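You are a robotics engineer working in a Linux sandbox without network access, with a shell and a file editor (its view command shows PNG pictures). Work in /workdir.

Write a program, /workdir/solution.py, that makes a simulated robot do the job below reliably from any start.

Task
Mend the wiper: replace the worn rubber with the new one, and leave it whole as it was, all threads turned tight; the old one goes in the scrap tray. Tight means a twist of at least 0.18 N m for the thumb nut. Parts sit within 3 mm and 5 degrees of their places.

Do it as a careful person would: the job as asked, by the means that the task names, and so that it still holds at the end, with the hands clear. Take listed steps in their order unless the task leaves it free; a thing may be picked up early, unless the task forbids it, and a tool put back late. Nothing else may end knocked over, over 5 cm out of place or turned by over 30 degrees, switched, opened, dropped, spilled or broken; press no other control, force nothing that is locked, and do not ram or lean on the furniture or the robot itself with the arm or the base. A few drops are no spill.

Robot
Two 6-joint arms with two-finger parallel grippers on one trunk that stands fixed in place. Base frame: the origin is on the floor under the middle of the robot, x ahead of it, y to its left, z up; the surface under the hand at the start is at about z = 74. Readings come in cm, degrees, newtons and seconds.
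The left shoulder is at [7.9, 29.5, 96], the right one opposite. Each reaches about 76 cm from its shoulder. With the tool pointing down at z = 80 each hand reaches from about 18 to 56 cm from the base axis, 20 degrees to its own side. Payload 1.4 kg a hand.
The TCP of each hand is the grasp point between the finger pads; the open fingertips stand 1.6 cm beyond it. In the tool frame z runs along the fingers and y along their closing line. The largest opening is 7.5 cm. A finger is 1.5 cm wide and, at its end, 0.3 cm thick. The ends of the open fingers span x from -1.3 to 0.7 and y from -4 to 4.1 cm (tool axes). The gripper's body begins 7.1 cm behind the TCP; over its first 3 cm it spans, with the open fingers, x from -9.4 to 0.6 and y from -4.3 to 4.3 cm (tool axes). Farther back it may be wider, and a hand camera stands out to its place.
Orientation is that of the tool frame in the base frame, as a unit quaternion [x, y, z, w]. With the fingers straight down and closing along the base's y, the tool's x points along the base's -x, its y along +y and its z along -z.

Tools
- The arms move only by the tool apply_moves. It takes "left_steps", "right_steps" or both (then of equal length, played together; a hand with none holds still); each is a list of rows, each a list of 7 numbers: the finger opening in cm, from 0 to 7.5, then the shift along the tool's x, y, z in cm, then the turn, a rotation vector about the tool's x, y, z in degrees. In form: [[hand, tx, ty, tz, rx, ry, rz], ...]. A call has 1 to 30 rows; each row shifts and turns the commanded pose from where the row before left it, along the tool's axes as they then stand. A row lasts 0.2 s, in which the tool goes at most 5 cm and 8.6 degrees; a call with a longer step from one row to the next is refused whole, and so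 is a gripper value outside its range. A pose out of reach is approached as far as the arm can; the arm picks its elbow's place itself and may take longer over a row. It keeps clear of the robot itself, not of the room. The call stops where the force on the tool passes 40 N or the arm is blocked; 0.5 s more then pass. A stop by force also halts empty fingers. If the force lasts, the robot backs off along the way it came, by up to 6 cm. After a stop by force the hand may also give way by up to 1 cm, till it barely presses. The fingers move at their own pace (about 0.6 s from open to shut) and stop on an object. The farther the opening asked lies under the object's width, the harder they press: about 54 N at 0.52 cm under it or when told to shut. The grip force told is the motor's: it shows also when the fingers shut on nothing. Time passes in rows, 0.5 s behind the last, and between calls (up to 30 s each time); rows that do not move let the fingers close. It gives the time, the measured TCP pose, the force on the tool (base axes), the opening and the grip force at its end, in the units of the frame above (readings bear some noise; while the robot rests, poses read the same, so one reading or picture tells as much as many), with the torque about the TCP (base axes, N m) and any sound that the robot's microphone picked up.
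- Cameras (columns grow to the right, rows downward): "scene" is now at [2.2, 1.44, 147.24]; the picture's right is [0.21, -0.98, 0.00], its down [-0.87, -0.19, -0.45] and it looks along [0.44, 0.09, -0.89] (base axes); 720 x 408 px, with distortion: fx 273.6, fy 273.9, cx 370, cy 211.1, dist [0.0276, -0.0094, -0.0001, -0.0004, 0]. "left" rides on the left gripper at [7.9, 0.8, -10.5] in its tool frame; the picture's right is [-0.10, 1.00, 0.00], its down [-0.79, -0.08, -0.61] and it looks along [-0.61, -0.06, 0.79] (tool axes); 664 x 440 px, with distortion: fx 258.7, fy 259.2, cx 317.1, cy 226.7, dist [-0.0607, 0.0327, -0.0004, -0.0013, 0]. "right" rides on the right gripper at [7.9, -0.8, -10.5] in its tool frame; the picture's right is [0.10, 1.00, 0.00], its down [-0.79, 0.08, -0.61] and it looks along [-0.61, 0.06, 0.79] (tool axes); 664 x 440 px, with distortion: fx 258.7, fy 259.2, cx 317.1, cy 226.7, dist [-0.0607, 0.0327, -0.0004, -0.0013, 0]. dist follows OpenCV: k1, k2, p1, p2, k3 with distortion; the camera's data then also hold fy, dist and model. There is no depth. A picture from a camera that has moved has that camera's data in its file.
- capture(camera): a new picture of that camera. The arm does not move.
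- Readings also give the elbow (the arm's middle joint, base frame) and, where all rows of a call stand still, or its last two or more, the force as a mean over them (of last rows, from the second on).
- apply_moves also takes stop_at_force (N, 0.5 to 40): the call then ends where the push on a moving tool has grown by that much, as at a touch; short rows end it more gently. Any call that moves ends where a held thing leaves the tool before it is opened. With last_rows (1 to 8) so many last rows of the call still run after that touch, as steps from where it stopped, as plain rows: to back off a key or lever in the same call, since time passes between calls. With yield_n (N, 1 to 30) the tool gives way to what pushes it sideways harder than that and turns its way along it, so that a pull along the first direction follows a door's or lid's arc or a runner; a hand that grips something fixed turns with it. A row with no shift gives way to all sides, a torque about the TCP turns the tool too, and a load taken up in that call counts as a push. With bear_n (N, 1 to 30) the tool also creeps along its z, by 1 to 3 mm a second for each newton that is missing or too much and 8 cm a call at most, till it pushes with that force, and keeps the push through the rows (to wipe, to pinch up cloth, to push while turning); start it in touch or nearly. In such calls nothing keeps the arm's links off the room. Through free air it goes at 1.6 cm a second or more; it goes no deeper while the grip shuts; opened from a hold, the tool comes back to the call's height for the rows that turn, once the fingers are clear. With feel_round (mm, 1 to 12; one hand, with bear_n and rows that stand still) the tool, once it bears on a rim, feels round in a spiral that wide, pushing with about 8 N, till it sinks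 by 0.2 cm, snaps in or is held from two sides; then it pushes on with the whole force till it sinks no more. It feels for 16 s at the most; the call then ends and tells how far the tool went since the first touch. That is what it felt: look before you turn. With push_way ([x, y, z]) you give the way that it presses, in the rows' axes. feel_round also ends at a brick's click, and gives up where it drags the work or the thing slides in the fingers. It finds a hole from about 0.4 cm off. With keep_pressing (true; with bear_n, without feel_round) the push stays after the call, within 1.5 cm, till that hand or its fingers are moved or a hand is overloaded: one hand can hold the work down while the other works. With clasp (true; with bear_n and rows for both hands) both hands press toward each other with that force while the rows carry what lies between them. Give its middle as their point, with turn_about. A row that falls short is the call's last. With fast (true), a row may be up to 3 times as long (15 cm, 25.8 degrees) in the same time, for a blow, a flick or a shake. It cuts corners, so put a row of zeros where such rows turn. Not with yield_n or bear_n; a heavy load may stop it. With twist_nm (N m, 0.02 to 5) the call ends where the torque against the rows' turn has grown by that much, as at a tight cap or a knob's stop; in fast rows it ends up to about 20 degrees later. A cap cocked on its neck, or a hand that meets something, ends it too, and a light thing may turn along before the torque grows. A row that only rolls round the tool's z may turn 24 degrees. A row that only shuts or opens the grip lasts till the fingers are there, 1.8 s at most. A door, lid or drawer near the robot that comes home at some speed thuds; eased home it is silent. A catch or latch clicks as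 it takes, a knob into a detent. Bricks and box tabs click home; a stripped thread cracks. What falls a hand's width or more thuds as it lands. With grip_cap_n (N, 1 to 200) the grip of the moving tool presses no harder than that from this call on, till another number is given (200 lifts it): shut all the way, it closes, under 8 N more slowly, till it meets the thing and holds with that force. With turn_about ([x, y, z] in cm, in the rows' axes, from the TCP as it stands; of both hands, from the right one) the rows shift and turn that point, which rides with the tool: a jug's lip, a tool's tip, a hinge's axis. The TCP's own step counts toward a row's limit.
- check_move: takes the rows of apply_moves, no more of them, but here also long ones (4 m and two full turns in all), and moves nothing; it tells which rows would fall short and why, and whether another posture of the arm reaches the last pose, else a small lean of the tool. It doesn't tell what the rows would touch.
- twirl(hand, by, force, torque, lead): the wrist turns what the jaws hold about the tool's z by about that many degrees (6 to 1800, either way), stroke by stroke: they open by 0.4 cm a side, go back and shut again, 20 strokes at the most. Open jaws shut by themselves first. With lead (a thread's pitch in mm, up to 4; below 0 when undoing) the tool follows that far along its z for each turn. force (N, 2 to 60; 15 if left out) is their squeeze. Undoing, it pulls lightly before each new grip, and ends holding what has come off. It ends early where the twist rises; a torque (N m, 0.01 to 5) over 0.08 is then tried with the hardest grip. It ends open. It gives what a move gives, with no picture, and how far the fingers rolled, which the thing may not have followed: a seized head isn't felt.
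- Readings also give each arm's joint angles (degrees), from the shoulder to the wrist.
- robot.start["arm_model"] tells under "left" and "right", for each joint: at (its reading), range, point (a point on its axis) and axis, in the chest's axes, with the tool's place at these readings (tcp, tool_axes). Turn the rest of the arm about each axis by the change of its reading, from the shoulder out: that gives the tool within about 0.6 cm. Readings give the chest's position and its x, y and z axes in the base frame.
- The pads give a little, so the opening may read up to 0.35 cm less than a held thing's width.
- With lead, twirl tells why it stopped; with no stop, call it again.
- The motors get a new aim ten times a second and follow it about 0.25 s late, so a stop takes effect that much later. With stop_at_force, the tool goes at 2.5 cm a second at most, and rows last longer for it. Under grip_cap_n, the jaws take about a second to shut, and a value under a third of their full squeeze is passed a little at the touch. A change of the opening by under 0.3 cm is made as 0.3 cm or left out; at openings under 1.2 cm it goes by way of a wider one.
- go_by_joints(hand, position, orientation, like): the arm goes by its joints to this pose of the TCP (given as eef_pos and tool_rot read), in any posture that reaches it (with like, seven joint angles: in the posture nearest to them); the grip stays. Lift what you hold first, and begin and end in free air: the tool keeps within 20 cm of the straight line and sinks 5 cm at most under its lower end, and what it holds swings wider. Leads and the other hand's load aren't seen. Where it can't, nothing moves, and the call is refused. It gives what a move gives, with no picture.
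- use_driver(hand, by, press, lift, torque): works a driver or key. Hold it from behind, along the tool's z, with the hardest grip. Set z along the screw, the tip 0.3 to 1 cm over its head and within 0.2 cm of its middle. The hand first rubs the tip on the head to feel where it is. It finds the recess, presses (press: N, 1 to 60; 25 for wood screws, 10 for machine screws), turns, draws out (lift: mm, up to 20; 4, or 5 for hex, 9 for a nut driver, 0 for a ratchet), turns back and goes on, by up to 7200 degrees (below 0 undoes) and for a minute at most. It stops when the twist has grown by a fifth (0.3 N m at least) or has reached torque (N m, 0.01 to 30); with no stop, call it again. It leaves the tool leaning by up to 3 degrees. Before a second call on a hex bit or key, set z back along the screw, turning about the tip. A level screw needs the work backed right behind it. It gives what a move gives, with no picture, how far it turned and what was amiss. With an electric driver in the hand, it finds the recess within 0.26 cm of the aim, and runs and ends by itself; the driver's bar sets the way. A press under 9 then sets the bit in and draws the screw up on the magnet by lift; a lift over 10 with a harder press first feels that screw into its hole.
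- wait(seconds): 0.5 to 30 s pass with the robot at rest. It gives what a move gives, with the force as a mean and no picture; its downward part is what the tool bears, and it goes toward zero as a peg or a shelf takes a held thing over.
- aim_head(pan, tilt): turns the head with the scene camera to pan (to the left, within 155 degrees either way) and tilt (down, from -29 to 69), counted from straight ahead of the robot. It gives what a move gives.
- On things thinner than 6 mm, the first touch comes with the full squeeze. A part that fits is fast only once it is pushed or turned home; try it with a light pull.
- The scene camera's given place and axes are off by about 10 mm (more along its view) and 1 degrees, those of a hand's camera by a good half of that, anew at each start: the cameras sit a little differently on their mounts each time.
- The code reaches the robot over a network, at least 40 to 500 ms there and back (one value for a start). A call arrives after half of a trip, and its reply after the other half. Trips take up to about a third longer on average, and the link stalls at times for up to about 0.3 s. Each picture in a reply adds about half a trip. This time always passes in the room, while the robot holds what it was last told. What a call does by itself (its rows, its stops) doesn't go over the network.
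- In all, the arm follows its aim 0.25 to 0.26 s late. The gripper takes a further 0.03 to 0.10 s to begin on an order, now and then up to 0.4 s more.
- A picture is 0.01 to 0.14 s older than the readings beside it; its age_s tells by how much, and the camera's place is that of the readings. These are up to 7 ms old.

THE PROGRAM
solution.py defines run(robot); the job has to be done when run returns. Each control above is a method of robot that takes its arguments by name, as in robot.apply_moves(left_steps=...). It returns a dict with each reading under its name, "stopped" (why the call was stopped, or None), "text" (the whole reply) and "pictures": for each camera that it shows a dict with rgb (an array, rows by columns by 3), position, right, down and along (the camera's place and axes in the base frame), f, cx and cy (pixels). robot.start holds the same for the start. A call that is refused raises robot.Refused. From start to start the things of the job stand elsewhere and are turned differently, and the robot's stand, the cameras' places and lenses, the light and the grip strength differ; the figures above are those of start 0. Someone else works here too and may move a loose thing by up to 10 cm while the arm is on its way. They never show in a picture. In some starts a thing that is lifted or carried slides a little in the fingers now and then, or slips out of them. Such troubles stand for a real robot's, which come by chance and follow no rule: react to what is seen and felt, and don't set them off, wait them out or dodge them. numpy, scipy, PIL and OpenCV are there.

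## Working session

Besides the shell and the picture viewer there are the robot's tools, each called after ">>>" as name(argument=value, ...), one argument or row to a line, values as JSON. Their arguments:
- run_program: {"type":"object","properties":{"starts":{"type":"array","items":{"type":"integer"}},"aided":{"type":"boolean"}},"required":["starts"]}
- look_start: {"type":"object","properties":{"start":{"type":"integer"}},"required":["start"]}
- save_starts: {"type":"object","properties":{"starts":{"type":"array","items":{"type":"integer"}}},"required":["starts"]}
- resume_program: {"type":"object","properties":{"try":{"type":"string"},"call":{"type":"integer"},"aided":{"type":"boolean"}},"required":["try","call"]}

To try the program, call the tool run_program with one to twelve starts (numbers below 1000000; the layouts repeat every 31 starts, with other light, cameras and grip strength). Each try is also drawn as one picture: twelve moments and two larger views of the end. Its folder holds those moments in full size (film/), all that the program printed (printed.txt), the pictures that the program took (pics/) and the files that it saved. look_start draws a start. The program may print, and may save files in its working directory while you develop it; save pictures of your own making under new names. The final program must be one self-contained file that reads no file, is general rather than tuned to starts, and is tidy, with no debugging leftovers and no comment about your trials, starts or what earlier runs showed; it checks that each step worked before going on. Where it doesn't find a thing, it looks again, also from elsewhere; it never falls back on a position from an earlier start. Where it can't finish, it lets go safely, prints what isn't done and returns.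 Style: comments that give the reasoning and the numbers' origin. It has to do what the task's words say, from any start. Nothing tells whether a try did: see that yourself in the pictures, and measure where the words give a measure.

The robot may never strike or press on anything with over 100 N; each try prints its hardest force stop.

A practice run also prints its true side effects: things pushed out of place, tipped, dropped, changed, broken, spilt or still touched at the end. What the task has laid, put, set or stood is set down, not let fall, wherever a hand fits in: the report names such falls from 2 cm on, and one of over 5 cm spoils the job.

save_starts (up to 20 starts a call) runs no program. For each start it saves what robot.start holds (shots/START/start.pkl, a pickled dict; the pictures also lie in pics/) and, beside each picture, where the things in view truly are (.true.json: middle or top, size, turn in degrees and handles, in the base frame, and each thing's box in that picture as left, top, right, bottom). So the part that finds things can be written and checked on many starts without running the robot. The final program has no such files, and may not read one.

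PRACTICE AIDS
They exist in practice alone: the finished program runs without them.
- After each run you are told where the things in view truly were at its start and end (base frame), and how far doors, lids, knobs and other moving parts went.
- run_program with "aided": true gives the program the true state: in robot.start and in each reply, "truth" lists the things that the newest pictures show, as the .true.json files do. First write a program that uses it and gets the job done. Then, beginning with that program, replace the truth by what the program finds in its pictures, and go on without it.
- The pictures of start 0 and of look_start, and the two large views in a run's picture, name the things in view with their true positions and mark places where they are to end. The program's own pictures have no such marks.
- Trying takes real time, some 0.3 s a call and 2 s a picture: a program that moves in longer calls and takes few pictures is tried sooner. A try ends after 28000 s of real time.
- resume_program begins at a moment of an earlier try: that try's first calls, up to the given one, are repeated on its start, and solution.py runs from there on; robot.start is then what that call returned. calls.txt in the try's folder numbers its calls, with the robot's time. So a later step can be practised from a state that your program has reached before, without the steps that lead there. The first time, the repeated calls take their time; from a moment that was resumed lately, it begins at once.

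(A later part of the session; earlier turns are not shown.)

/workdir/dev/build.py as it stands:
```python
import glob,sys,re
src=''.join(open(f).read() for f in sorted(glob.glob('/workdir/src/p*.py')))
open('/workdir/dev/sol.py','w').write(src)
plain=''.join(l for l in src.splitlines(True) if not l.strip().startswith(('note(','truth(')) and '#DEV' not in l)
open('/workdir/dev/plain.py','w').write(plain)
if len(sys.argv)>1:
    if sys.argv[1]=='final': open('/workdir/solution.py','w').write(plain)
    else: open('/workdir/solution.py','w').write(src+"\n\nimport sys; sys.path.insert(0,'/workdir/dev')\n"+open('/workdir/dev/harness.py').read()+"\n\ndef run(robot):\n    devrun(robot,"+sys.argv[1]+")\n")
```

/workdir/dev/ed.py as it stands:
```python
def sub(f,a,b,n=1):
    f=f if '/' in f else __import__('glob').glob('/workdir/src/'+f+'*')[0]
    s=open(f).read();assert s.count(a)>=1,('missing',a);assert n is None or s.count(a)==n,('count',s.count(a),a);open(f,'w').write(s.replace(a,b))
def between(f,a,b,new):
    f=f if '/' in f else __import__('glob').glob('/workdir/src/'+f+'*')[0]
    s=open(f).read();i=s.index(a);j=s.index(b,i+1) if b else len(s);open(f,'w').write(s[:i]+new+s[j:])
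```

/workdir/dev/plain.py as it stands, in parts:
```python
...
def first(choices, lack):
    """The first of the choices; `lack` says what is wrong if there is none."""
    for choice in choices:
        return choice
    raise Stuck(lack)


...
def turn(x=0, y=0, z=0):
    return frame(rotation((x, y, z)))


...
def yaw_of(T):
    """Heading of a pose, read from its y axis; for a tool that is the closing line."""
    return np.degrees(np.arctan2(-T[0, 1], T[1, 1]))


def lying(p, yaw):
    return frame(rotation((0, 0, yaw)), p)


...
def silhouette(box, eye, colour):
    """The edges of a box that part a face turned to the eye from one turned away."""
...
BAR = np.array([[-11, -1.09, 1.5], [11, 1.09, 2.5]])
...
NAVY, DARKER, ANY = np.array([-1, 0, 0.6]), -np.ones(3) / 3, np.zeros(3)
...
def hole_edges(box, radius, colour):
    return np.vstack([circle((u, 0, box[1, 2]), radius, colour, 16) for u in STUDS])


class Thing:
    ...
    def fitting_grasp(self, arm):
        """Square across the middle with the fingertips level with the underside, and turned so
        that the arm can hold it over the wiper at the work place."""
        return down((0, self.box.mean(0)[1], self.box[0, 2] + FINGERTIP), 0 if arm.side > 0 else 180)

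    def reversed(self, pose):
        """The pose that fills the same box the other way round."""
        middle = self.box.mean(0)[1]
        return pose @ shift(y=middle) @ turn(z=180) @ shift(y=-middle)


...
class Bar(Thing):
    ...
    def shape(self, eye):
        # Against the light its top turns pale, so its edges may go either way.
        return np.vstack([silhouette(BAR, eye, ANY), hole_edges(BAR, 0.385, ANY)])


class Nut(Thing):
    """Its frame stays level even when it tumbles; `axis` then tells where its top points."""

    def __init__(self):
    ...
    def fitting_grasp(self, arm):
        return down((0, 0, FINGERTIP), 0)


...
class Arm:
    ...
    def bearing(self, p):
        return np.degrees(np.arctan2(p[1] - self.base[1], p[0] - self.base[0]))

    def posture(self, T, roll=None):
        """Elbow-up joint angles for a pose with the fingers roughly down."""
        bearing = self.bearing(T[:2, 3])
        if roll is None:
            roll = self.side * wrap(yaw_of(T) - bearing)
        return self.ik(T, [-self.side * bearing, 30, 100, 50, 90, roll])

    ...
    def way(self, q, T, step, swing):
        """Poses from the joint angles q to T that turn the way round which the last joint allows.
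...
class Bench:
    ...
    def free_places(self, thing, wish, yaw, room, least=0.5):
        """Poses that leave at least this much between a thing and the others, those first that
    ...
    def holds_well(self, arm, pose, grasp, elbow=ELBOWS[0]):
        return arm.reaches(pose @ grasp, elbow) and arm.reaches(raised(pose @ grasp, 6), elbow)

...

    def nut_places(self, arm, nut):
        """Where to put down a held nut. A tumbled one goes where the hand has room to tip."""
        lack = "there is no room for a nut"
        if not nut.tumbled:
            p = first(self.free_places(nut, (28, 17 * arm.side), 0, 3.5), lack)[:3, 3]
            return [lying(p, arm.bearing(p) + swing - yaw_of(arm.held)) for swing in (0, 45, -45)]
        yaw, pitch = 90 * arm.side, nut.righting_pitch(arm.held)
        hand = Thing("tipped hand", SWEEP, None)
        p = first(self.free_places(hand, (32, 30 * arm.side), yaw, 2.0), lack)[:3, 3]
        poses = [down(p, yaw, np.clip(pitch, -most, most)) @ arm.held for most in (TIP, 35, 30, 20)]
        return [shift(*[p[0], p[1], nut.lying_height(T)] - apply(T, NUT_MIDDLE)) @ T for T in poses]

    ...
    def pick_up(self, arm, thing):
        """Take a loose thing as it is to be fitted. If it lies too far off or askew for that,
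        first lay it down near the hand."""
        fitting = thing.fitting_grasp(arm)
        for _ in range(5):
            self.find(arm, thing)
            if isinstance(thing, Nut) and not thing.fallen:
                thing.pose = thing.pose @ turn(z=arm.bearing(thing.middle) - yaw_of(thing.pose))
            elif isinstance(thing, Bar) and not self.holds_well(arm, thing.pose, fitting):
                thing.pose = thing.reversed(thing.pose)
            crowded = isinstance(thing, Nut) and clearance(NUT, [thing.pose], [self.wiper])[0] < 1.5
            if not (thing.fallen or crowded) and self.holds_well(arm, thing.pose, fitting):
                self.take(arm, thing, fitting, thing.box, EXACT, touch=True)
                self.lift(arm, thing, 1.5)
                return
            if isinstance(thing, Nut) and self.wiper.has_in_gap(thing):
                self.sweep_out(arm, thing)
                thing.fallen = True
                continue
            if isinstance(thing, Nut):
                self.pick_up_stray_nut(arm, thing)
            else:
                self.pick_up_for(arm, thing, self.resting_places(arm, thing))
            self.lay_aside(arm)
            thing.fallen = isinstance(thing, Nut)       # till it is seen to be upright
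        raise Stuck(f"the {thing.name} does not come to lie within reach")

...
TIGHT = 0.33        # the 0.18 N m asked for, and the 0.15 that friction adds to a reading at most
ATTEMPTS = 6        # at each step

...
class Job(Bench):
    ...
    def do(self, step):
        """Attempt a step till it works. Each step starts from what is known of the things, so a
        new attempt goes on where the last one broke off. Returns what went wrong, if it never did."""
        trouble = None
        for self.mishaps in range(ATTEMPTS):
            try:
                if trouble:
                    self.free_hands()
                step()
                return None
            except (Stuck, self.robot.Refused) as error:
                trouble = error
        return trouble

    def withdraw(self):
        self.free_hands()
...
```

>>> run_program(
  starts=[10,6,21,26,27,13,19,1035,1037,1038,1039,1040],
  aided=true,
)

```text
start 10: the program ran to its end; ended at 1192 s after 732 calls; force stops 0; side effects: none; picture: runs/066_start10/film.png
truly, at the start (base frame, cm): wiper handle middle [40.7, -1.1, 75.8], turned -90.0 degrees; new rubber middle [51.9, -28.2, 75.0], turned -125.0 degrees; clamp bar middle [37.7, -1.1, 76.0], turned -90.0 degrees; thumb nut middle [37.7, 4.9, 77.2], turned -90.0 degrees; thumb nut middle [37.7, -7.1, 77.2], turned -90.0 degrees; worn rubber middle [36.7, -1.1, 75.0], turned -90.0 degrees; scrap top [53.3, 24.6, 74.4], turned -79.0 degrees; spare rubber board middle [52.0, -22.3, 74.3], turned -94.0 degrees; scrap tray middle [53.3, 24.6, 75.1], turned -79.0 degrees
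truly, at the end (base frame, cm): wiper handle middle [40.0, -0.8, 75.8], turned -90.0 degrees; new rubber middle [36.1, -0.8, 75.0], turned -90.0 degrees; clamp bar middle [37.0, -0.9, 76.0], turned -90.0 degrees; thumb nut middle [37.0, 5.2, 77.2], turned -82.0 degrees; thumb nut middle [37.0, -6.8, 77.2], turned -84.0 degrees; worn rubber middle [53.4, 24.6, 74.8], turned 11.0 degrees; scrap top [53.4, 24.6, 74.4], turned -79.0 degrees; spare rubber board middle [52.0, -22.3, 74.3], turned -94.0 degrees; scrap tray middle [53.4, 24.6, 75.1], turned -79.0 degrees

start 6: the program ran to its end; ended at 1331 s after 851 calls; force stops 0; side effects: none; picture: runs/066_start6/film.png
truly, at the start (base frame, cm): wiper handle middle [43.3, -11.6, 75.8], turned -111.0 degrees; new rubber middle [47.4, -31.6, 75.0], turned -6.0 degrees; clamp bar middle [40.5, -10.5, 76.0], turned -111.0 degrees; thumb nut middle [42.7, -5.0, 77.2], turned -111.0 degrees; thumb nut middle [38.3, -16.1, 77.2], turned -111.0 degrees; worn rubber middle [39.6, -10.2, 75.0], turned -111.0 degrees; scrap top [58.7, 14.1, 74.4], turned -84.0 degrees; spare rubber board middle [57.8, -34.9, 74.3], turned -92.0 degrees; scrap tray middle [58.7, 14.1, 75.1], turned -84.0 degrees
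truly, at the end (base frame, cm): wiper handle middle [43.5, -11.1, 75.8], turned -112.0 degrees; new rubber middle [40.0, -9.6, 75.0], turned -112.0 degrees; clamp bar middle [40.8, -9.9, 76.0], turned -112.0 degrees; thumb nut middle [43.0, -4.4, 77.2], turned -97.0 degrees; thumb nut middle [38.5, -15.6, 77.2], turned -127.0 degrees; worn rubber middle [58.8, 14.0, 74.8], turned 5.0 degrees; scrap top [58.8, 14.0, 74.4], turned -84.0 degrees; spare rubber board middle [57.8, -34.9, 74.3], turned -92.0 degrees; scrap tray middle [58.8, 14.0, 75.1], turned -84.0 degrees

start 21: the program ran to its end; ended at 1313 s after 701 calls; force stops 0; side effects: none; picture: runs/066_start21/film.png
truly, at the start (base frame, cm): wiper handle middle [57.2, 6.0, 75.8], turned -119.0 degrees; new rubber middle [45.3, -18.5, 75.0], turned -7.0 degrees; clamp bar middle [54.6, 7.4, 76.0], turned -119.0 degrees; thumb nut middle [57.5, 12.7, 77.2], turned -119.0 degrees; thumb nut middle [51.7, 2.2, 77.2], turned -119.0 degrees; worn rubber middle [53.8, 7.9, 75.0], turned -119.0 degrees; scrap top [52.9, 32.3, 74.4], turned -93.0 degrees; scrap tray middle [52.9, 32.3, 75.1], turned -93.0 degrees; spare rubber board middle [54.1, -21.3, 74.3], turned -86.0 degrees
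truly, at the end (base frame, cm): wiper handle middle [55.9, 6.1, 75.8], turned -117.0 degrees; new rubber middle [52.5, 7.9, 75.0], turned -117.0 degrees; clamp bar middle [53.1, 7.4, 76.0], turned -117.0 degrees; thumb nut middle [55.9, 12.8, 77.2], turned -121.0 degrees; thumb nut middle [50.5, 2.1, 77.2], turned -121.0 degrees; worn rubber middle [53.0, 32.4, 74.8], turned -3.0 degrees; scrap top [52.9, 32.3, 74.4], turned -93.0 degrees; scrap tray middle [52.9, 32.3, 75.1], turned -93.0 degrees; spare rubber board middle [54.1, -21.2, 74.3], turned -86.0 degrees

start 26: the program ran to its end; ended at 1185 s after 697 calls; force stops 0; side effects: none; picture: runs/066_start26/film.png
truly, at the start (base frame, cm): wiper handle middle [48.9, 1.2, 75.8], turned -50.0 degrees; new rubber middle [52.4, -27.2, 75.0], turned -64.0 degrees; clamp bar middle [46.6, -0.7, 76.0], turned -50.0 degrees; thumb nut middle [42.7, 3.9, 77.2], turned -50.0 degrees; thumb nut middle [50.5, -5.3, 77.2], turned -50.0 degrees; worn rubber middle [45.9, -1.3, 75.0], turned -50.0 degrees; scrap top [53.0, 25.2, 74.4], turned -83.0 degrees; spare rubber board middle [52.5, -23.8, 74.3], turned -80.0 degrees; scrap tray middle [53.0, 25.2, 75.1], turned -83.0 degrees
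truly, at the end (base frame, cm): wiper handle middle [48.0, 1.0, 75.8], turned -53.0 degrees; new rubber middle [44.8, -1.4, 75.0], turned -52.0 degrees; clamp bar middle [45.6, -1.0, 76.0], turned -53.0 degrees; thumb nut middle [42.0, 3.9, 77.2], turned -38.0 degrees; thumb nut middle [49.3, -5.6, 77.2], turned 19.0 degrees; worn rubber middle [53.1, 25.4, 74.8], turned 7.0 degrees; scrap top [53.0, 25.2, 74.4], turned -83.0 degrees; spare rubber board middle [52.4, -23.8, 74.3], turned -80.0 degrees; scrap tray middle [53.0, 25.2, 75.1], turned -83.0 degrees

start 27: the program ran to its end; ended at 1254 s after 738 calls; force stops 0; side effects: none; picture: runs/066_start27/film.png
truly, at the start (base frame, cm): wiper handle middle [52.1, 6.4, 75.8], turned -67.0 degrees; new rubber middle [48.9, -16.9, 75.0], turned 30.0 degrees; clamp bar middle [49.3, 5.2, 76.0], turned -67.0 degrees; thumb nut middle [47.0, 10.8, 77.2], turned -67.0 degrees; thumb nut middle [51.7, -0.3, 77.2], turned -67.0 degrees; worn rubber middle [48.5, 4.9, 75.0], turned -67.0 degrees; scrap top [57.0, 25.6, 74.4], turned -90.0 degrees; spare rubber board middle [58.0, -22.9, 74.3], turned -93.0 degrees; scrap tray middle [57.0, 25.6, 75.1], turned -90.0 degrees
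truly, at the end (base frame, cm): wiper handle middle [51.9, 6.1, 75.8], turned -69.0 degrees; new rubber middle [48.3, 4.8, 75.0], turned -69.0 degrees; clamp bar middle [49.1, 5.1, 76.0], turned -69.0 degrees; thumb nut middle [47.0, 10.7, 77.2], turned -71.0 degrees; thumb nut middle [51.3, -0.5, 77.2], turned -78.0 degrees; worn rubber middle [56.6, 25.7, 74.8], turned 0.0 degrees; scrap top [57.0, 25.6, 74.4], turned -90.0 degrees; scrap tray middle [57.0, 25.6, 75.1], turned -90.0 degrees; spare rubber board middle [58.0, -22.9, 74.3], turned -93.0 degrees

start 13: the program ran to its end; ended at 1419 s after 881 calls; force stops 0; side effects: none; picture: runs/066_start13/film.png
truly, at the start (base frame, cm): wiper handle middle [53.2, -5.5, 75.8], turned -59.0 degrees; new rubber middle [55.9, -23.7, 75.0], turned -177.0 degrees; clamp bar middle [50.6, -7.1, 76.0], turned -59.0 degrees; thumb nut middle [47.5, -1.9, 77.2], turned -59.0 degrees; thumb nut middle [53.6, -12.2, 77.2], turned -59.0 degrees; worn rubber middle [49.8, -7.5, 75.0], turned -59.0 degrees; scrap top [52.9, 24.5, 74.4], turned -109.0 degrees; scrap tray middle [52.9, 24.5, 75.1], turned -109.0 degrees; spare rubber board middle [54.5, -27.5, 74.3], turned -90.0 degrees
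truly, at the end (base frame, cm): wiper handle middle [52.3, -5.3, 75.8], turned -60.0 degrees; new rubber middle [48.8, -7.3, 75.0], turned -60.0 degrees; clamp bar middle [49.8, -6.9, 76.0], turned -60.0 degrees; thumb nut middle [46.7, -1.7, 77.2], turned -30.0 degrees; thumb nut middle [52.8, -12.0, 77.2], turned -75.0 degrees; worn rubber middle [52.9, 24.5, 74.8], turned -20.0 degrees; scrap top [52.9, 24.5, 74.4], turned -109.0 degrees; spare rubber board middle [54.5, -27.5, 74.3], turned -90.0 degrees; scrap tray middle [52.9, 24.5, 75.1], turned -109.0 degrees

start 19: the program ran to its end; ended at 1218 s after 697 calls; force stops 0; side effects: none; picture: runs/066_start19/film.png
truly, at the start (base frame, cm): wiper handle middle [42.6, -1.8, 75.8], turned -123.0 degrees; new rubber middle [46.1, -21.2, 75.0], turned 7.0 degrees; clamp bar middle [40.1, -0.1, 76.0], turned -123.0 degrees; thumb nut middle [43.4, 4.9, 77.2], turned -123.0 degrees; thumb nut middle [36.9, -5.2, 77.2], turned -123.0 degrees; worn rubber middle [39.3, 0.4, 75.0], turned -123.0 degrees; scrap top [51.8, 25.0, 74.4], turned -110.0 degrees; scrap tray middle [51.8, 25.0, 75.1], turned -110.0 degrees; spare rubber board middle [53.1, -24.9, 74.3], turned -95.0 degrees
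truly, at the end (base frame, cm): wiper handle middle [42.2, -1.3, 75.8], turned -121.0 degrees; new rubber middle [39.0, 0.8, 75.0], turned -121.0 degrees; clamp bar middle [39.6, 0.3, 76.0], turned -121.0 degrees; thumb nut middle [42.8, 5.4, 77.2], turned -121.0 degrees; thumb nut middle [36.6, -4.9, 77.2], turned -125.0 degrees; worn rubber middle [52.2, 25.0, 74.8], turned -20.0 degrees; scrap top [51.8, 25.0, 74.4], turned -110.0 degrees; scrap tray middle [51.8, 25.0, 75.1], turned -110.0 degrees; spare rubber board middle [53.1, -24.9, 74.3], turned -95.0 degrees

start 1035: the program ran to its end; ended at 1280 s after 685 calls; force stops 0; side effects: none; picture: runs/066_start1035/film.png
truly, at the start (base frame, cm): wiper handle middle [49.2, -4.1, 75.8], turned -70.0 degrees; new rubber middle [55.7, -26.3, 75.0], turned -177.0 degrees; clamp bar middle [46.4, -5.1, 76.0], turned -70.0 degrees; thumb nut middle [44.4, 0.5, 77.2], turned -70.0 degrees; thumb nut middle [48.4, -10.8, 77.2], turned -70.0 degrees; worn rubber middle [45.5, -5.4, 75.0], turned -70.0 degrees; scrap top [56.2, 23.5, 74.4], turned -115.0 degrees; scrap tray middle [56.2, 23.5, 75.1], turned -115.0 degrees; spare rubber board middle [57.7, -26.7, 74.3], turned -92.0 degrees
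truly, at the end (base frame, cm): wiper handle middle [48.6, -4.3, 75.8], turned -72.0 degrees; new rubber middle [44.8, -5.4, 75.0], turned -72.0 degrees; clamp bar middle [45.7, -5.3, 76.0], turned -72.0 degrees; thumb nut middle [43.8, 0.5, 77.2], turned -66.0 degrees; thumb nut middle [47.6, -10.9, 77.2], turned -85.0 degrees; worn rubber middle [56.2, 23.4, 74.8], turned -25.0 degrees; scrap top [56.2, 23.5, 74.4], turned -115.0 degrees; scrap tray middle [56.2, 23.5, 75.1], turned -115.0 degrees; spare rubber board middle [57.7, -26.7, 74.3], turned -92.0 degrees

start 1037: the program ran to its end; ended at 1153 s after 673 calls; force stops 0; side effects: none; picture: runs/066_start1037/film.png
truly, at the start (base frame, cm): wiper handle middle [49.0, 11.4, 75.8], turned -108.0 degrees; new rubber middle [64.1, -14.4, 75.0], turned -117.0 degrees; clamp bar middle [46.2, 12.3, 76.0], turned -108.0 degrees; thumb nut middle [48.0, 18.0, 77.2], turned -108.0 degrees; thumb nut middle [44.3, 6.6, 77.2], turned -108.0 degrees; worn rubber middle [45.3, 12.6, 75.0], turned -108.0 degrees; scrap tray middle [56.1, 31.0, 75.1], turned -92.0 degrees; spare rubber board middle [56.2, -19.8, 74.3], turned -98.0 degrees
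truly, at the end (base frame, cm): wiper handle middle [48.3, 10.7, 75.8], turned -108.0 degrees; new rubber middle [44.6, 11.9, 75.0], turned -108.0 degrees; clamp bar middle [45.3, 11.5, 76.0], turned -108.0 degrees; thumb nut middle [47.3, 17.3, 77.2], turned -103.0 degrees; thumb nut middle [43.6, 5.9, 77.2], turned -116.0 degrees; worn rubber middle [56.2, 31.0, 74.8], turned -3.0 degrees; scrap top [56.4, 31.0, 74.4], turned -92.0 degrees; scrap tray middle [56.4, 31.0, 75.1], turned -92.0 degrees; spare rubber board middle [56.2, -19.8, 74.3], turned -98.0 degrees

start 1038: the program ran to its end; ended at 1477 s after 797 calls; force stops 0; side effects: none; picture: runs/066_start1038/film.png
truly, at the start (base frame, cm): wiper handle middle [43.0, -7.3, 75.8], turned -46.0 degrees; new rubber middle [53.9, -39.3, 75.0], turned 133.0 degrees; clamp bar middle [40.9, -9.4, 76.0], turned -46.0 degrees; thumb nut middle [36.7, -5.1, 77.2], turned -46.0 degrees; thumb nut middle [45.0, -13.7, 77.2], turned -46.0 degrees; worn rubber middle [40.2, -10.1, 75.0], turned -46.0 degrees; scrap top [54.0, 14.8, 74.4], turned -88.0 degrees; spare rubber board middle [51.2, -34.3, 74.3], turned -78.0 degrees; scrap tray middle [54.0, 14.8, 75.1], turned -88.0 degrees
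truly, at the end (base frame, cm): wiper handle middle [42.2, -7.1, 75.8], turned -49.0 degrees; new rubber middle [39.2, -9.6, 75.0], turned -48.0 degrees; clamp bar middle [39.9, -9.2, 76.0], turned -49.0 degrees; thumb nut middle [36.0, -4.6, 77.2], turned -53.0 degrees; thumb nut middle [43.9, -13.6, 77.2], turned 115.0 degrees; worn rubber middle [54.3, 14.8, 74.8], turned 1.0 degrees; scrap top [54.0, 14.8, 74.4], turned -89.0 degrees; spare rubber board middle [51.2, -34.3, 74.3], turned -78.0 degrees; scrap tray middle [54.0, 14.8, 75.1], turned -89.0 degrees

start 1039: the program ran to its end; ended at 1220 s after 666 calls; force stops 0; side effects: none; picture: runs/066_start1039/film.png
truly, at the start (base frame, cm): wiper handle middle [39.4, -7.0, 75.8], turned -85.0 degrees; new rubber middle [60.0, -29.5, 75.0], turned 74.0 degrees; clamp bar middle [36.4, -7.3, 76.0], turned -85.0 degrees; thumb nut middle [35.9, -1.3, 77.2], turned -85.0 degrees; thumb nut middle [36.9, -13.2, 77.2], turned -85.0 degrees; worn rubber middle [35.5, -7.3, 75.0], turned -85.0 degrees; scrap top [53.7, 14.9, 74.4], turned -86.0 degrees; spare rubber board middle [54.0, -33.2, 74.3], turned -90.0 degrees; scrap tray middle [53.7, 14.9, 75.1], turned -86.0 degrees
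truly, at the end (base frame, cm): wiper handle middle [39.1, -7.1, 75.8], turned -86.0 degrees; new rubber middle [35.2, -7.3, 75.0], turned -86.0 degrees; clamp bar middle [36.2, -7.4, 76.0], turned -86.0 degrees; thumb nut middle [35.8, -1.4, 77.2], turned -81.0 degrees; thumb nut middle [36.6, -13.3, 77.2], turned -96.0 degrees; worn rubber middle [53.5, 14.6, 74.8], turned 4.0 degrees; scrap top [53.7, 14.9, 74.4], turned -86.0 degrees; spare rubber board middle [53.9, -33.1, 74.3], turned -90.0 degrees; scrap tray middle [53.7, 14.9, 75.1], turned -86.0 degrees

start 1040: the program ran to its end; ended at 1433 s after 828 calls; force stops 0; side effects: none; picture: runs/066_start1040/film.png
truly, at the start (base frame, cm): wiper handle middle [40.3, -3.2, 75.8], turned -85.0 degrees; new rubber middle [51.1, -27.5, 75.0], turned -1.0 degrees; clamp bar middle [37.3, -3.5, 76.0], turned -85.0 degrees; thumb nut middle [36.8, 2.5, 77.2], turned -85.0 degrees; thumb nut middle [37.8, -9.5, 77.2], turned -85.0 degrees; worn rubber middle [36.4, -3.6, 75.0], turned -85.0 degrees; scrap top [53.9, 19.8, 74.4], turned -96.0 degrees; spare rubber board middle [50.9, -25.9, 74.3], turned -91.0 degrees; scrap tray middle [53.9, 19.8, 75.1], turned -96.0 degrees
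truly, at the end (base frame, cm): wiper handle middle [39.7, -2.8, 75.8], turned -86.0 degrees; new rubber middle [35.8, -3.0, 75.0], turned -86.0 degrees; clamp bar middle [36.6, -3.0, 76.0], turned 94.0 degrees; thumb nut middle [36.3, 3.0, 77.2], turned -86.0 degrees; thumb nut middle [37.2, -9.0, 77.2], turned -94.0 degrees; worn rubber middle [53.8, 19.7, 74.8], turned -6.0 degrees; scrap top [53.9, 19.8, 74.4], turned -96.0 degrees; spare rubber board middle [50.9, -25.9, 74.3], turned -91.0 degrees; scrap tray middle [53.9, 19.8, 75.1], turned -96.0 degrees
```

```bash
cd /workdir; grep -E 'TROUBLE|DROPPED|GAVE|FAILED|   >|stray|examine' runs/066_*/notes.txt | cut -c10-220
```

```text
start1038/notes.txt:396|756 stray [ 0. -0.  1.] [ 23.81 -17.1   73.95] [  23.81  -17.1    76.08 -128.77  125.77    0.  ] 0.027320694474400362
start1038/notes.txt:414|784 stray [-0.04 -0.03  1.  ] [ 23.9  -16.96  74.03] [  23.9   -16.96   76.16 -128.77  125.77    0.  ] 2.4284706332072847
start1038/notes.txt:432|811 stray [-0.02 -0.03  1.  ] [ 23.91 -16.8   74.02] [  23.91  -16.8    76.15 -128.77  125.77    0.  ] 2.201893267347928
start1038/notes.txt:450|838 stray [-0.04  0.01  1.  ] [ 23.82 -17.16  74.03] [  23.82  -17.16   76.16 -128.77  125.77    0.  ] 1.0414954316207559
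start1038/notes.txt:468|865 stray [-0.05 -0.01  1.  ] [ 23.84 -17.02  74.03] [  23.84  -17.02   76.16 -128.77  125.77    0.  ] 1.9989646807661456
start1038/notes.txt:484|891 TROUBLE Stuck('the thumb nut does not come to lie within reach') pick_up:1514 < start_nut:1912 < fit_nut:1927 < <lambda>:1556
start1038/notes.txt:492|902 stray [-0. -0.  1.] [ 23.94 -17.09  73.99] [  23.93  -16.81   76.1   123.73 -120.47   10.83] 10.059513250677393
start1040/notes.txt:   > 215 apply_moves stopped in row 6 (left hand): the held thing left the tool; the commanded pose is now the measured one
start1040/notes.txt:215|413 TROUBLE Stuck('the left hand is stopped or has lost the thumb nut') play:908 < ease:938 < follow:964 < travel:1143 < carry:1381 < put:1395 < lay_aside:1425 < keep_aside:1781 < take_of
start1040/notes.txt:215|413 DROPPED thumb nut 1.25 [28.04 16.95 78.82]
start1040/notes.txt:223|424 examine [ 0.04  0.01 -1.  ] True
start1040/notes.txt:227|430 examine [-0.14 -0.1  -0.99] True
start1040/notes.txt:227|430 stray [-0.14 -0.1  -0.99] [25.6  13.13 73.67] [ 25.6   13.41  75.78 121.35 122.7  -10.62] 160.49731670022408
start1040/notes.txt:   > 237 apply_moves stopped in row 23 (left hand): the held thing left the tool; the commanded pose is now the measured one
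start1040/notes.txt:237|451 TROUBLE Stuck('the left hand is stopped or has lost the thumb nut') play:908 < ease:938 < follow:964 < travel:1143 < carry:1381 < put:1395 < lay_aside:1425 < pick_up:1512 < keep_aside
start1040/notes.txt:237|451 DROPPED thumb nut 0.0 [29.97 29.34 79.04]
start1040/notes.txt:245|462 stray [ 0.01 -0.   -1.  ] [23.44 29.01 73.48] [  23.83   29.71   75.39   77.13 -131.89   20.67] -149.73615392131134
start1040/notes.txt:275|510 examine [-0.    0.02 -1.  ] True
start1040/notes.txt:275|510 stray [-0.    0.02 -1.  ] [30.52 31.42 73.49] [  30.51   32.22   75.4   111.07 -109.85   29.76] -149.9580732581818
start1040/notes.txt:   > 296 apply_moves stopped in row 4 (left hand): the held thing left the tool; the commanded pose is now the measured one
start1040/notes.txt:296|542 TROUBLE Stuck('the left hand is stopped or has lost the thumb nut') play:908 < ease:938 < follow:964 < glide:967 < travel:1144 < carry:1381 < put:1395 < lay_aside:1425 < pick_up:1512 
start1040/notes.txt:296|542 DROPPED thumb nut 0.0 [30.88 30.74 76.17]
start1040/notes.txt:304|554 examine [-0.   -0.01  1.  ] False
start1040/notes.txt:306|558 examine [-0.   -0.01  1.  ] False
start1040/notes.txt:   > 474 apply_moves stopped in row 5 (left hand): the held thing left the tool; the commanded pose is now the measured one
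start1040/notes.txt:474|821 TROUBLE Stuck('the left hand is stopped or has lost the clamp bar') play:908 < ease:938 < follow:964 < travel:1143 < carry:1381 < look_past:1852 < seek_studs:1877 < fit_strip:1898 < <
start1040/notes.txt:474|821 DROPPED clamp bar 0.0 [27.57 18.73 77.29]
start13/notes.txt:   > 234 apply_moves stopped in row 6 (left hand): the held thing left the tool; the commanded pose is now the measured one
start13/notes.txt:234|429 TROUBLE Stuck('the left hand is stopped or has lost the thumb nut') play:908 < ease:938 < follow:964 < travel:1143 < carry:1381 < put:1395 < lay_aside:1425 < keep_aside:1781 < take_off_
start13/notes.txt:234|429 DROPPED thumb nut 0.07 [30.12 12.3  78.59]
start13/notes.txt:242|438 examine [ 0.01 -0.02  1.  ] True
start13/notes.txt:246|445 examine [-0.01 -0.01  1.  ] True
start13/notes.txt:246|445 stray [-0.01 -0.01  1.  ] [32.19  7.71 75.41] [ 31.92   7.72  77.52   3.89 169.96  -0.34] -9.979406665956
start13/notes.txt:266|470 examine [-0.01 -0.    1.  ] False
start13/notes.txt:268|473 examine [-0.03 -0.09  1.  ] False
start21/notes.txt:   > 303 apply_moves stopped in row 6 (right hand): the held thing left the tool; the commanded pose is now the measured one
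start21/notes.txt:303|587 TROUBLE Stuck('the right hand is stopped or has lost the new rubber') play:908 < ease:938 < follow:964 < glide:967 < travel:1144 < carry:1381 < put:1395 < lay_aside:1425 < pick_up:1512 
start21/notes.txt:303|587 DROPPED new rubber 0.0 [ 35.86 -26.95  75.11]
start26/notes.txt:395|678 TROUBLE Stuck('the thumb nut is no longer where it was') take:1323 < pick_up:1501 < start_nut:1912 < fit_nut:1927 < <lambda>:1556
start26/notes.txt:401|686 stray [0. 0. 1.] [21.44 -9.82 73.71] [  21.91  -10.1    75.74  -41.78 -155.     -7.37] 20.00821623724243
start26/notes.txt:421|713 examine [ 0.01 -0.02  1.  ] False
start26/notes.txt:423|716 examine [-0.02 -0.02  1.  ] False
start27/notes.txt:558|961 TROUBLE Stuck('the thumb nut is no longer where it was') take:1323 < pick_up:1501 < start_nut:1912 < fit_nut:1927 < <lambda>:1556
start6/notes.txt:408|647 TROUBLE Stuck('the thumb nut is no longer where it was') take:1323 < pick_up:1501 < start_nut:1912 < fit_nut:1927 < <lambda>:1556
start6/notes.txt:414|654 stray [-0.  0.  1.] [ 20.71 -17.85  74.26] [  21.51  -17.85   76.17   -0.46 -150.     -0.12] 30.002419557499508
start6/notes.txt:434|677 examine [-0. -0.  1.] False
start6/notes.txt:436|680 examine [-0.01 -0.02  1.  ] False
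start6/notes.txt:   > 448 apply_moves stopped in row 5 (right hand): the held thing left the tool; the commanded pose is now the measured one
start6/notes.txt:448|695 TROUBLE Stuck('the right hand is stopped or has lost the thumb nut') play:908 < ease:938 < follow:964 < glide:967 < travel:1142 < carry:1381 < look_past:1852 < seek_studs:1877 < start_nu
start6/notes.txt:448|695 DROPPED thumb nut 0.0 [ 28.01 -16.96  78.65]
start6/notes.txt:456|704 examine [ 0.01 -0.01 -1.  ] True
start6/notes.txt:460|708 examine [ 0.    0.01 -1.  ] True
start6/notes.txt:460|708 stray [ 0.    0.01 -1.  ] [ 28.94 -13.12  73.48] [  28.94  -12.85   75.58  121.66 -122.41   10.64] -169.73225052833268
start6/notes.txt:476|729 TROUBLE Stuck('the right hand has missed the thumb nut') take:1332 < pick_up_stray_nut:1469 < pick_up:1509 < keep_aside:1786 < fit_nut:1924 < <lambda>:1556
start6/notes.txt:483|738 examine [ 0. -0. -1.] True
start6/notes.txt:487|743 examine [ 0.02  0.01 -1.  ] True
start6/notes.txt:487|743 stray [ 0.02  0.01 -1.  ] [ 29.56 -13.17  73.5 ] [ 29.56 -13.17  75.63  90.48 155.6   -0.  ] 179.66458564333468
start6/notes.txt:507|774 examine [ 0. -0. -1.] True
start6/notes.txt:507|774 stray [ 0. -0. -1.] [ 32.16 -30.36  73.48] [  32.15  -31.16   75.39 -110.03  110.71   29.48] 149.8348864734953
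start6/notes.txt:537|819 examine [-0.07 -1.    0.  ] True
start6/notes.txt:537|819 stray [-0.07 -1.    0.  ] [ 32.61 -30.56  74.24] [ 32.6  -30.01  76.27 114.98 117.62 -20.27] 69.92886826353596
start6/notes.txt:   > 546 apply_moves stopped in row 4 (right hand): the held thing left the tool; the commanded pose is now the measured one
start6/notes.txt:546|832 TROUBLE Stuck('the right hand is stopped or has lost the thumb nut') play:908 < ease:938 < follow:964 < glide:967 < travel:1142 < carry:1381 < put:1395 < lay_aside:1425 < pick_up:1512 < 
start6/notes.txt:546|832 DROPPED thumb nut 0.0 [ 32.74 -30.54  78.99]
start6/notes.txt:554|842 examine [-0. -0.  1.] False
start6/notes.txt:556|845 examine [-0.  0.  1.] False
```

```bash
cd /workdir/dev; cat > /tmp/e4.py <<'E'
import sys; sys.path.insert(0,'/workdir/dev')
from ed import *
between('p4','''    def nut_places(''','''        yaw, pitch = 90 * arm.side''','''    def nut_places(self, arm, nut):
        """Where to put down a held nut. A tumbled one goes where the hand has room to tip."""
        lack = "there is no room for a nut"
        if not nut.tumbled:
            poses = [arm.facing(pose) for pose in self.free_places(nut, (28, 17 * arm.side), 0, 3.5)]
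            pose = first((pose for pose in poses if self.holds_well(arm, pose, nut.fitting_grasp(arm))), lack)
            return [pose @ turn(z=swing - yaw_of(arm.held)) for swing in (0, 45, -45)]
''')
sub('p3','''    def posture(self''','''    def facing(self, pose):
        """A level pose at the same place, with its x pointing away from the shoulder."""
        return lying(pose[:3, 3], self.bearing(pose[:2, 3]))

    def posture(self''')
sub('p4','''                thing.pose = thing.pose @ turn(z=arm.bearing(thing.middle) - yaw_of(thing.pose))
            elif isinstance(thing, Bar) and not self.holds_well(arm, thing.pose, fitting):
                thing.pose = thing.reversed(thing.pose)
''','''                thing.pose = arm.facing(thing.pose)
''')
sub('p2','''        return np.vstack([silhouette(BAR, eye, ANY), hole_edges(BAR, 0.385, ANY)])
''','''        return np.vstack([silhouette(BAR, eye, ANY), hole_edges(BAR, 0.385, ANY)])

    def yaws(self, around, span, step):
        """It looks the same turned half round, but is to go back the way round that it was."""
        return super().yaws(yaw_of(self.pose), min(span, 90), step)
''')
sub('p5','''        trouble = None
        for self.mishaps in range(ATTEMPTS):''','''        trouble, self.mishaps = None, 0
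        for _ in range(ATTEMPTS):''')
sub('p5','''                trouble = error
''','''                trouble = error
                # A slip comes by chance, and is no reason to try another way.
                self.mishaps += not any(arm.load and not arm.holds_load for arm in self.arms)
''')
sub('p5','ATTEMPTS = 6        # at each step','ATTEMPTS = 10       # at each step')
E
python3 /tmp/e4.py; python3 build.py None; python3 lint.py plain.py; grep -A1 twists ../runs/066_start1038/notes.txt | cut -c1-200;  grep -A1 twists ../runs/066_start26/notes.txt | cut -c1-200; for r in ../runs/06[56]_*; do echo $(basename $r) $(grep -c peck $r/notes.txt) $(sed -n '/== 6/,/== 7/p' $r/notes.txt | grep 'took wiper' | cut -d' ' -f4-)  $(sed -n '/== 6/,/== 7/p' $r/notes.txt | grep -m1 'load worn' | cut -d' ' -f5-); done
```

```text
undefined set()
no attr set()
unused ['run']
long []
610|1133 twists [0.02 0.1  0.04 0.06 0.05 0.09 0.07 0.06 0.09 0.07 0.07 0.1  0.11 0.25 0.4  0.38] most 860 w 2.28
   T; wiper [36.3, -4.1, 75.8] y-87 t0; thumb [28.9, 16.9, 74.7] y-100 t0; thumb [33.5, -10.3, 77.2] y90 t0
--
735|1370 twists [0.05 0.08 0.04 0.04 0.11 0.04 0.09 0.05 0.06 0.05 0.18 0.1  0.19 0.19 0.11 0.14 0.3  0.38 0.4 ] most 872 w 2.31
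   T; wiper [36.0, -4.1, 75.8] y-86 t0; thumb [32.6, 1.7, 77.2] y-73 t0; thumb [33.3, -10.2, 77.2] y91 t0
--
753|1398 twists [0.23 0.29 0.35 0.41] most 344 w 2.40
757|1404 == 12 make sure that the left nut is tight
--
773|1430 twists [0.14 0.22 0.25 0.37 0.43] most 340 w 2.46
777|1436 == 13 put the wiper back in its place
526|904 twists [0.07 0.06 0.08 0.06 0.05 0.08 0.05 0.06 0.08 0.08 0.09 0.14 0.32 0.44 0.52] most 876 w 2.48
   T; wiper [35.3, -0.1, 75.8] y-90 t0; thumb [27.6, 16.5, 74.7] y-99 t0; thumb [32.3, -6.1, 77.2] y-5 t0
--
633|1096 twists [0.1  0.06 0.06 0.05 0.06 0.02 0.09 0.05 0.07 0.04 0.07 0.06 0.25 0.39 0.46] most 876 w 2.31
   T; wiper [35.0, 0.0, 75.8] y-89 t0; thumb [32.0, 6.0, 77.2] y-63 t0; thumb [32.1, -6.0, 77.2] y-4 t0
--
652|1122 twists [0.21 0.25 0.3  0.42 0.46] most 340 w 2.31
656|1127 == 12 make sure that the left nut is tight
--
675|1151 twists [ 0.14  0.25  0.28  0.23  0.1  -0.05  0.1   0.36  0.42] most 324 w 2.31
679|1156 == 13 put the wiper back in its place
065_start1022 8 4.21 [ 0.09 0.07 0.1 -0.28 0.15 0.34] [-0.09 0.09 0.06 0. -0.26 0.16] 1.00 66
065_start1023 8 4.22 [ 0.01 -0.05 0.06 -0.17 -0.08 0.07] [-0.1 0.02 -0.03 0.07 0.06 0.24] 0.85 51
065_start1024 8 4.21 [0.07 0.04 0.01 0.15 0.25 0.2 ] [-0.07 0.07 -0.03 0.07 0.15 0.18] 0.81 50
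065_start1025 10 4.21 [ 0.06 0.06 -0.1 -0.05 0.37 -0.04] [-0.05 0.05 -0.02 0.12 0. 0.2 ] 0.88 67
065_start1026 9 4.21 [ 0.02 0.06 -0.08 -0.05 0.3 0.02] [-0.04 0.02 0.03 0.16 -0.17 0.04] 0.95 52
065_start1027 11 4.2 [ 0.06 0.02 0.06 -0.05 0.27 0.19] [-0.03 0.06 0.01 0.12 0.04 0.11] 0.97 58
065_start1028 8 4.2 [-0.02 -0.14 0.1 -0.13 0.14 0.12] [ 0.02 -0.03 -0.01 -0.23 -0.06 -0.03] 0.83 64
065_start1030 8 4.22 [ 0.03 0.03 0.01 0.07 0.03 -0.02] [-0.05 0.05 0.02 0.31 -0.18 0.35] 0.99 75
065_start1031 11 4.22 [-0.02 0.07 -0.01 0.37 -0.09 -0.04] [ 0. -0. -0. 0.24 -0.26 0.23] 0.84 51
065_start1032 8 4.18 [ 0.03 -0.04 0.02 -0.08 0.18 0.02] [ 0.02 0.02 0.04 -0.02 0.06 -0.22] 0.86 71
065_start1033 11 4.2 [0.07 0.07 0.01 0.19 0.02 0.12] [-0.01 0.07 -0.01 -0.5 -0.3 0.06] 0.84 67
065_start1034 8 4.18 [ 0.06 0.02 0.06 -0.02 0.35 0.04] [-0.15 0.05 0.02 -0.36 -0.02 0.2 ] 0.91 73
066_start10 14 4.19 [ 0.1 -0.02 0.09 0.22 -0.23 0.24] [ 0.02 0.1 0. -0.07 -0.07 0.1 ] 0.95 73
066_start1035 9 4.2 [ 0.1 0.05 0.02 -0.19 0.08 0.21] [-0.07 0.09 0.01 -0.29 -0.16 0.14] 0.80 64
066_start1037 8 4.18 [ 0.01 -0.09 0.1 0.04 0.24 0.1 ] [-0.07 0. -0.17 -0.29 4.36 -0.14] 0.79 72
066_start1038 8 4.2 [ 0.08 0.03 0.08 -0.21 0. 0.06] [ 0.01 0.07 -0.04 -0.29 -0.04 -0.09] 0.84 67
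066_start1039 8 4.2 [ 0.04 0. 0.1 0.1 -0.01 0.13] [-0.08 0.03 0.03 -0.4 -0.1 0.01] 0.86 69
066_start1040 11 4.19 [ 0.02 0.11 -0.08 0.13 0.2 -0.15] [0.01 0.01 0.03 0.14 0.03 0.09] 1.00 62
066_start13 20 4.22 [ 0.07 0.01 0.09 -0.07 0.21 0.24] [-0. 0.09 -0.02 0.36 -0.2 0.16] 0.93 57
066_start19 12 4.21 [0.03 0.04 0.04 0.1 0.21 0.06] [-0.02 0.03 0.02 0.28 -0.04 -0.02] 1.00 67
066_start21 10 4.21 [-0. 0.01 0.07 0.12 0.44 0.28] [ 0.07 0.01 0.03 0.35 -0.06 0.18] 0.98 62
066_start26 9 4.22 [ 0.01 0.01 0.04 -0.14 0.27 -0.04] [ 0.03 0.01 -0. 0.32 -0.2 -0.03] 0.97 71
066_start27 12 4.19 [ 0.02 0.07 0.01 -0.03 0.08 0.06] [ 0.01 -0.01 -0.02 -0.6 -0.26 0.23] 0.94 75
066_start6 9 4.18 [ 0.03 -0.01 0.04 0.38 0.14 0.04] [ 0.04 0.02 0.04 -0.26 -0.03 -0.13] 0.92 77
```

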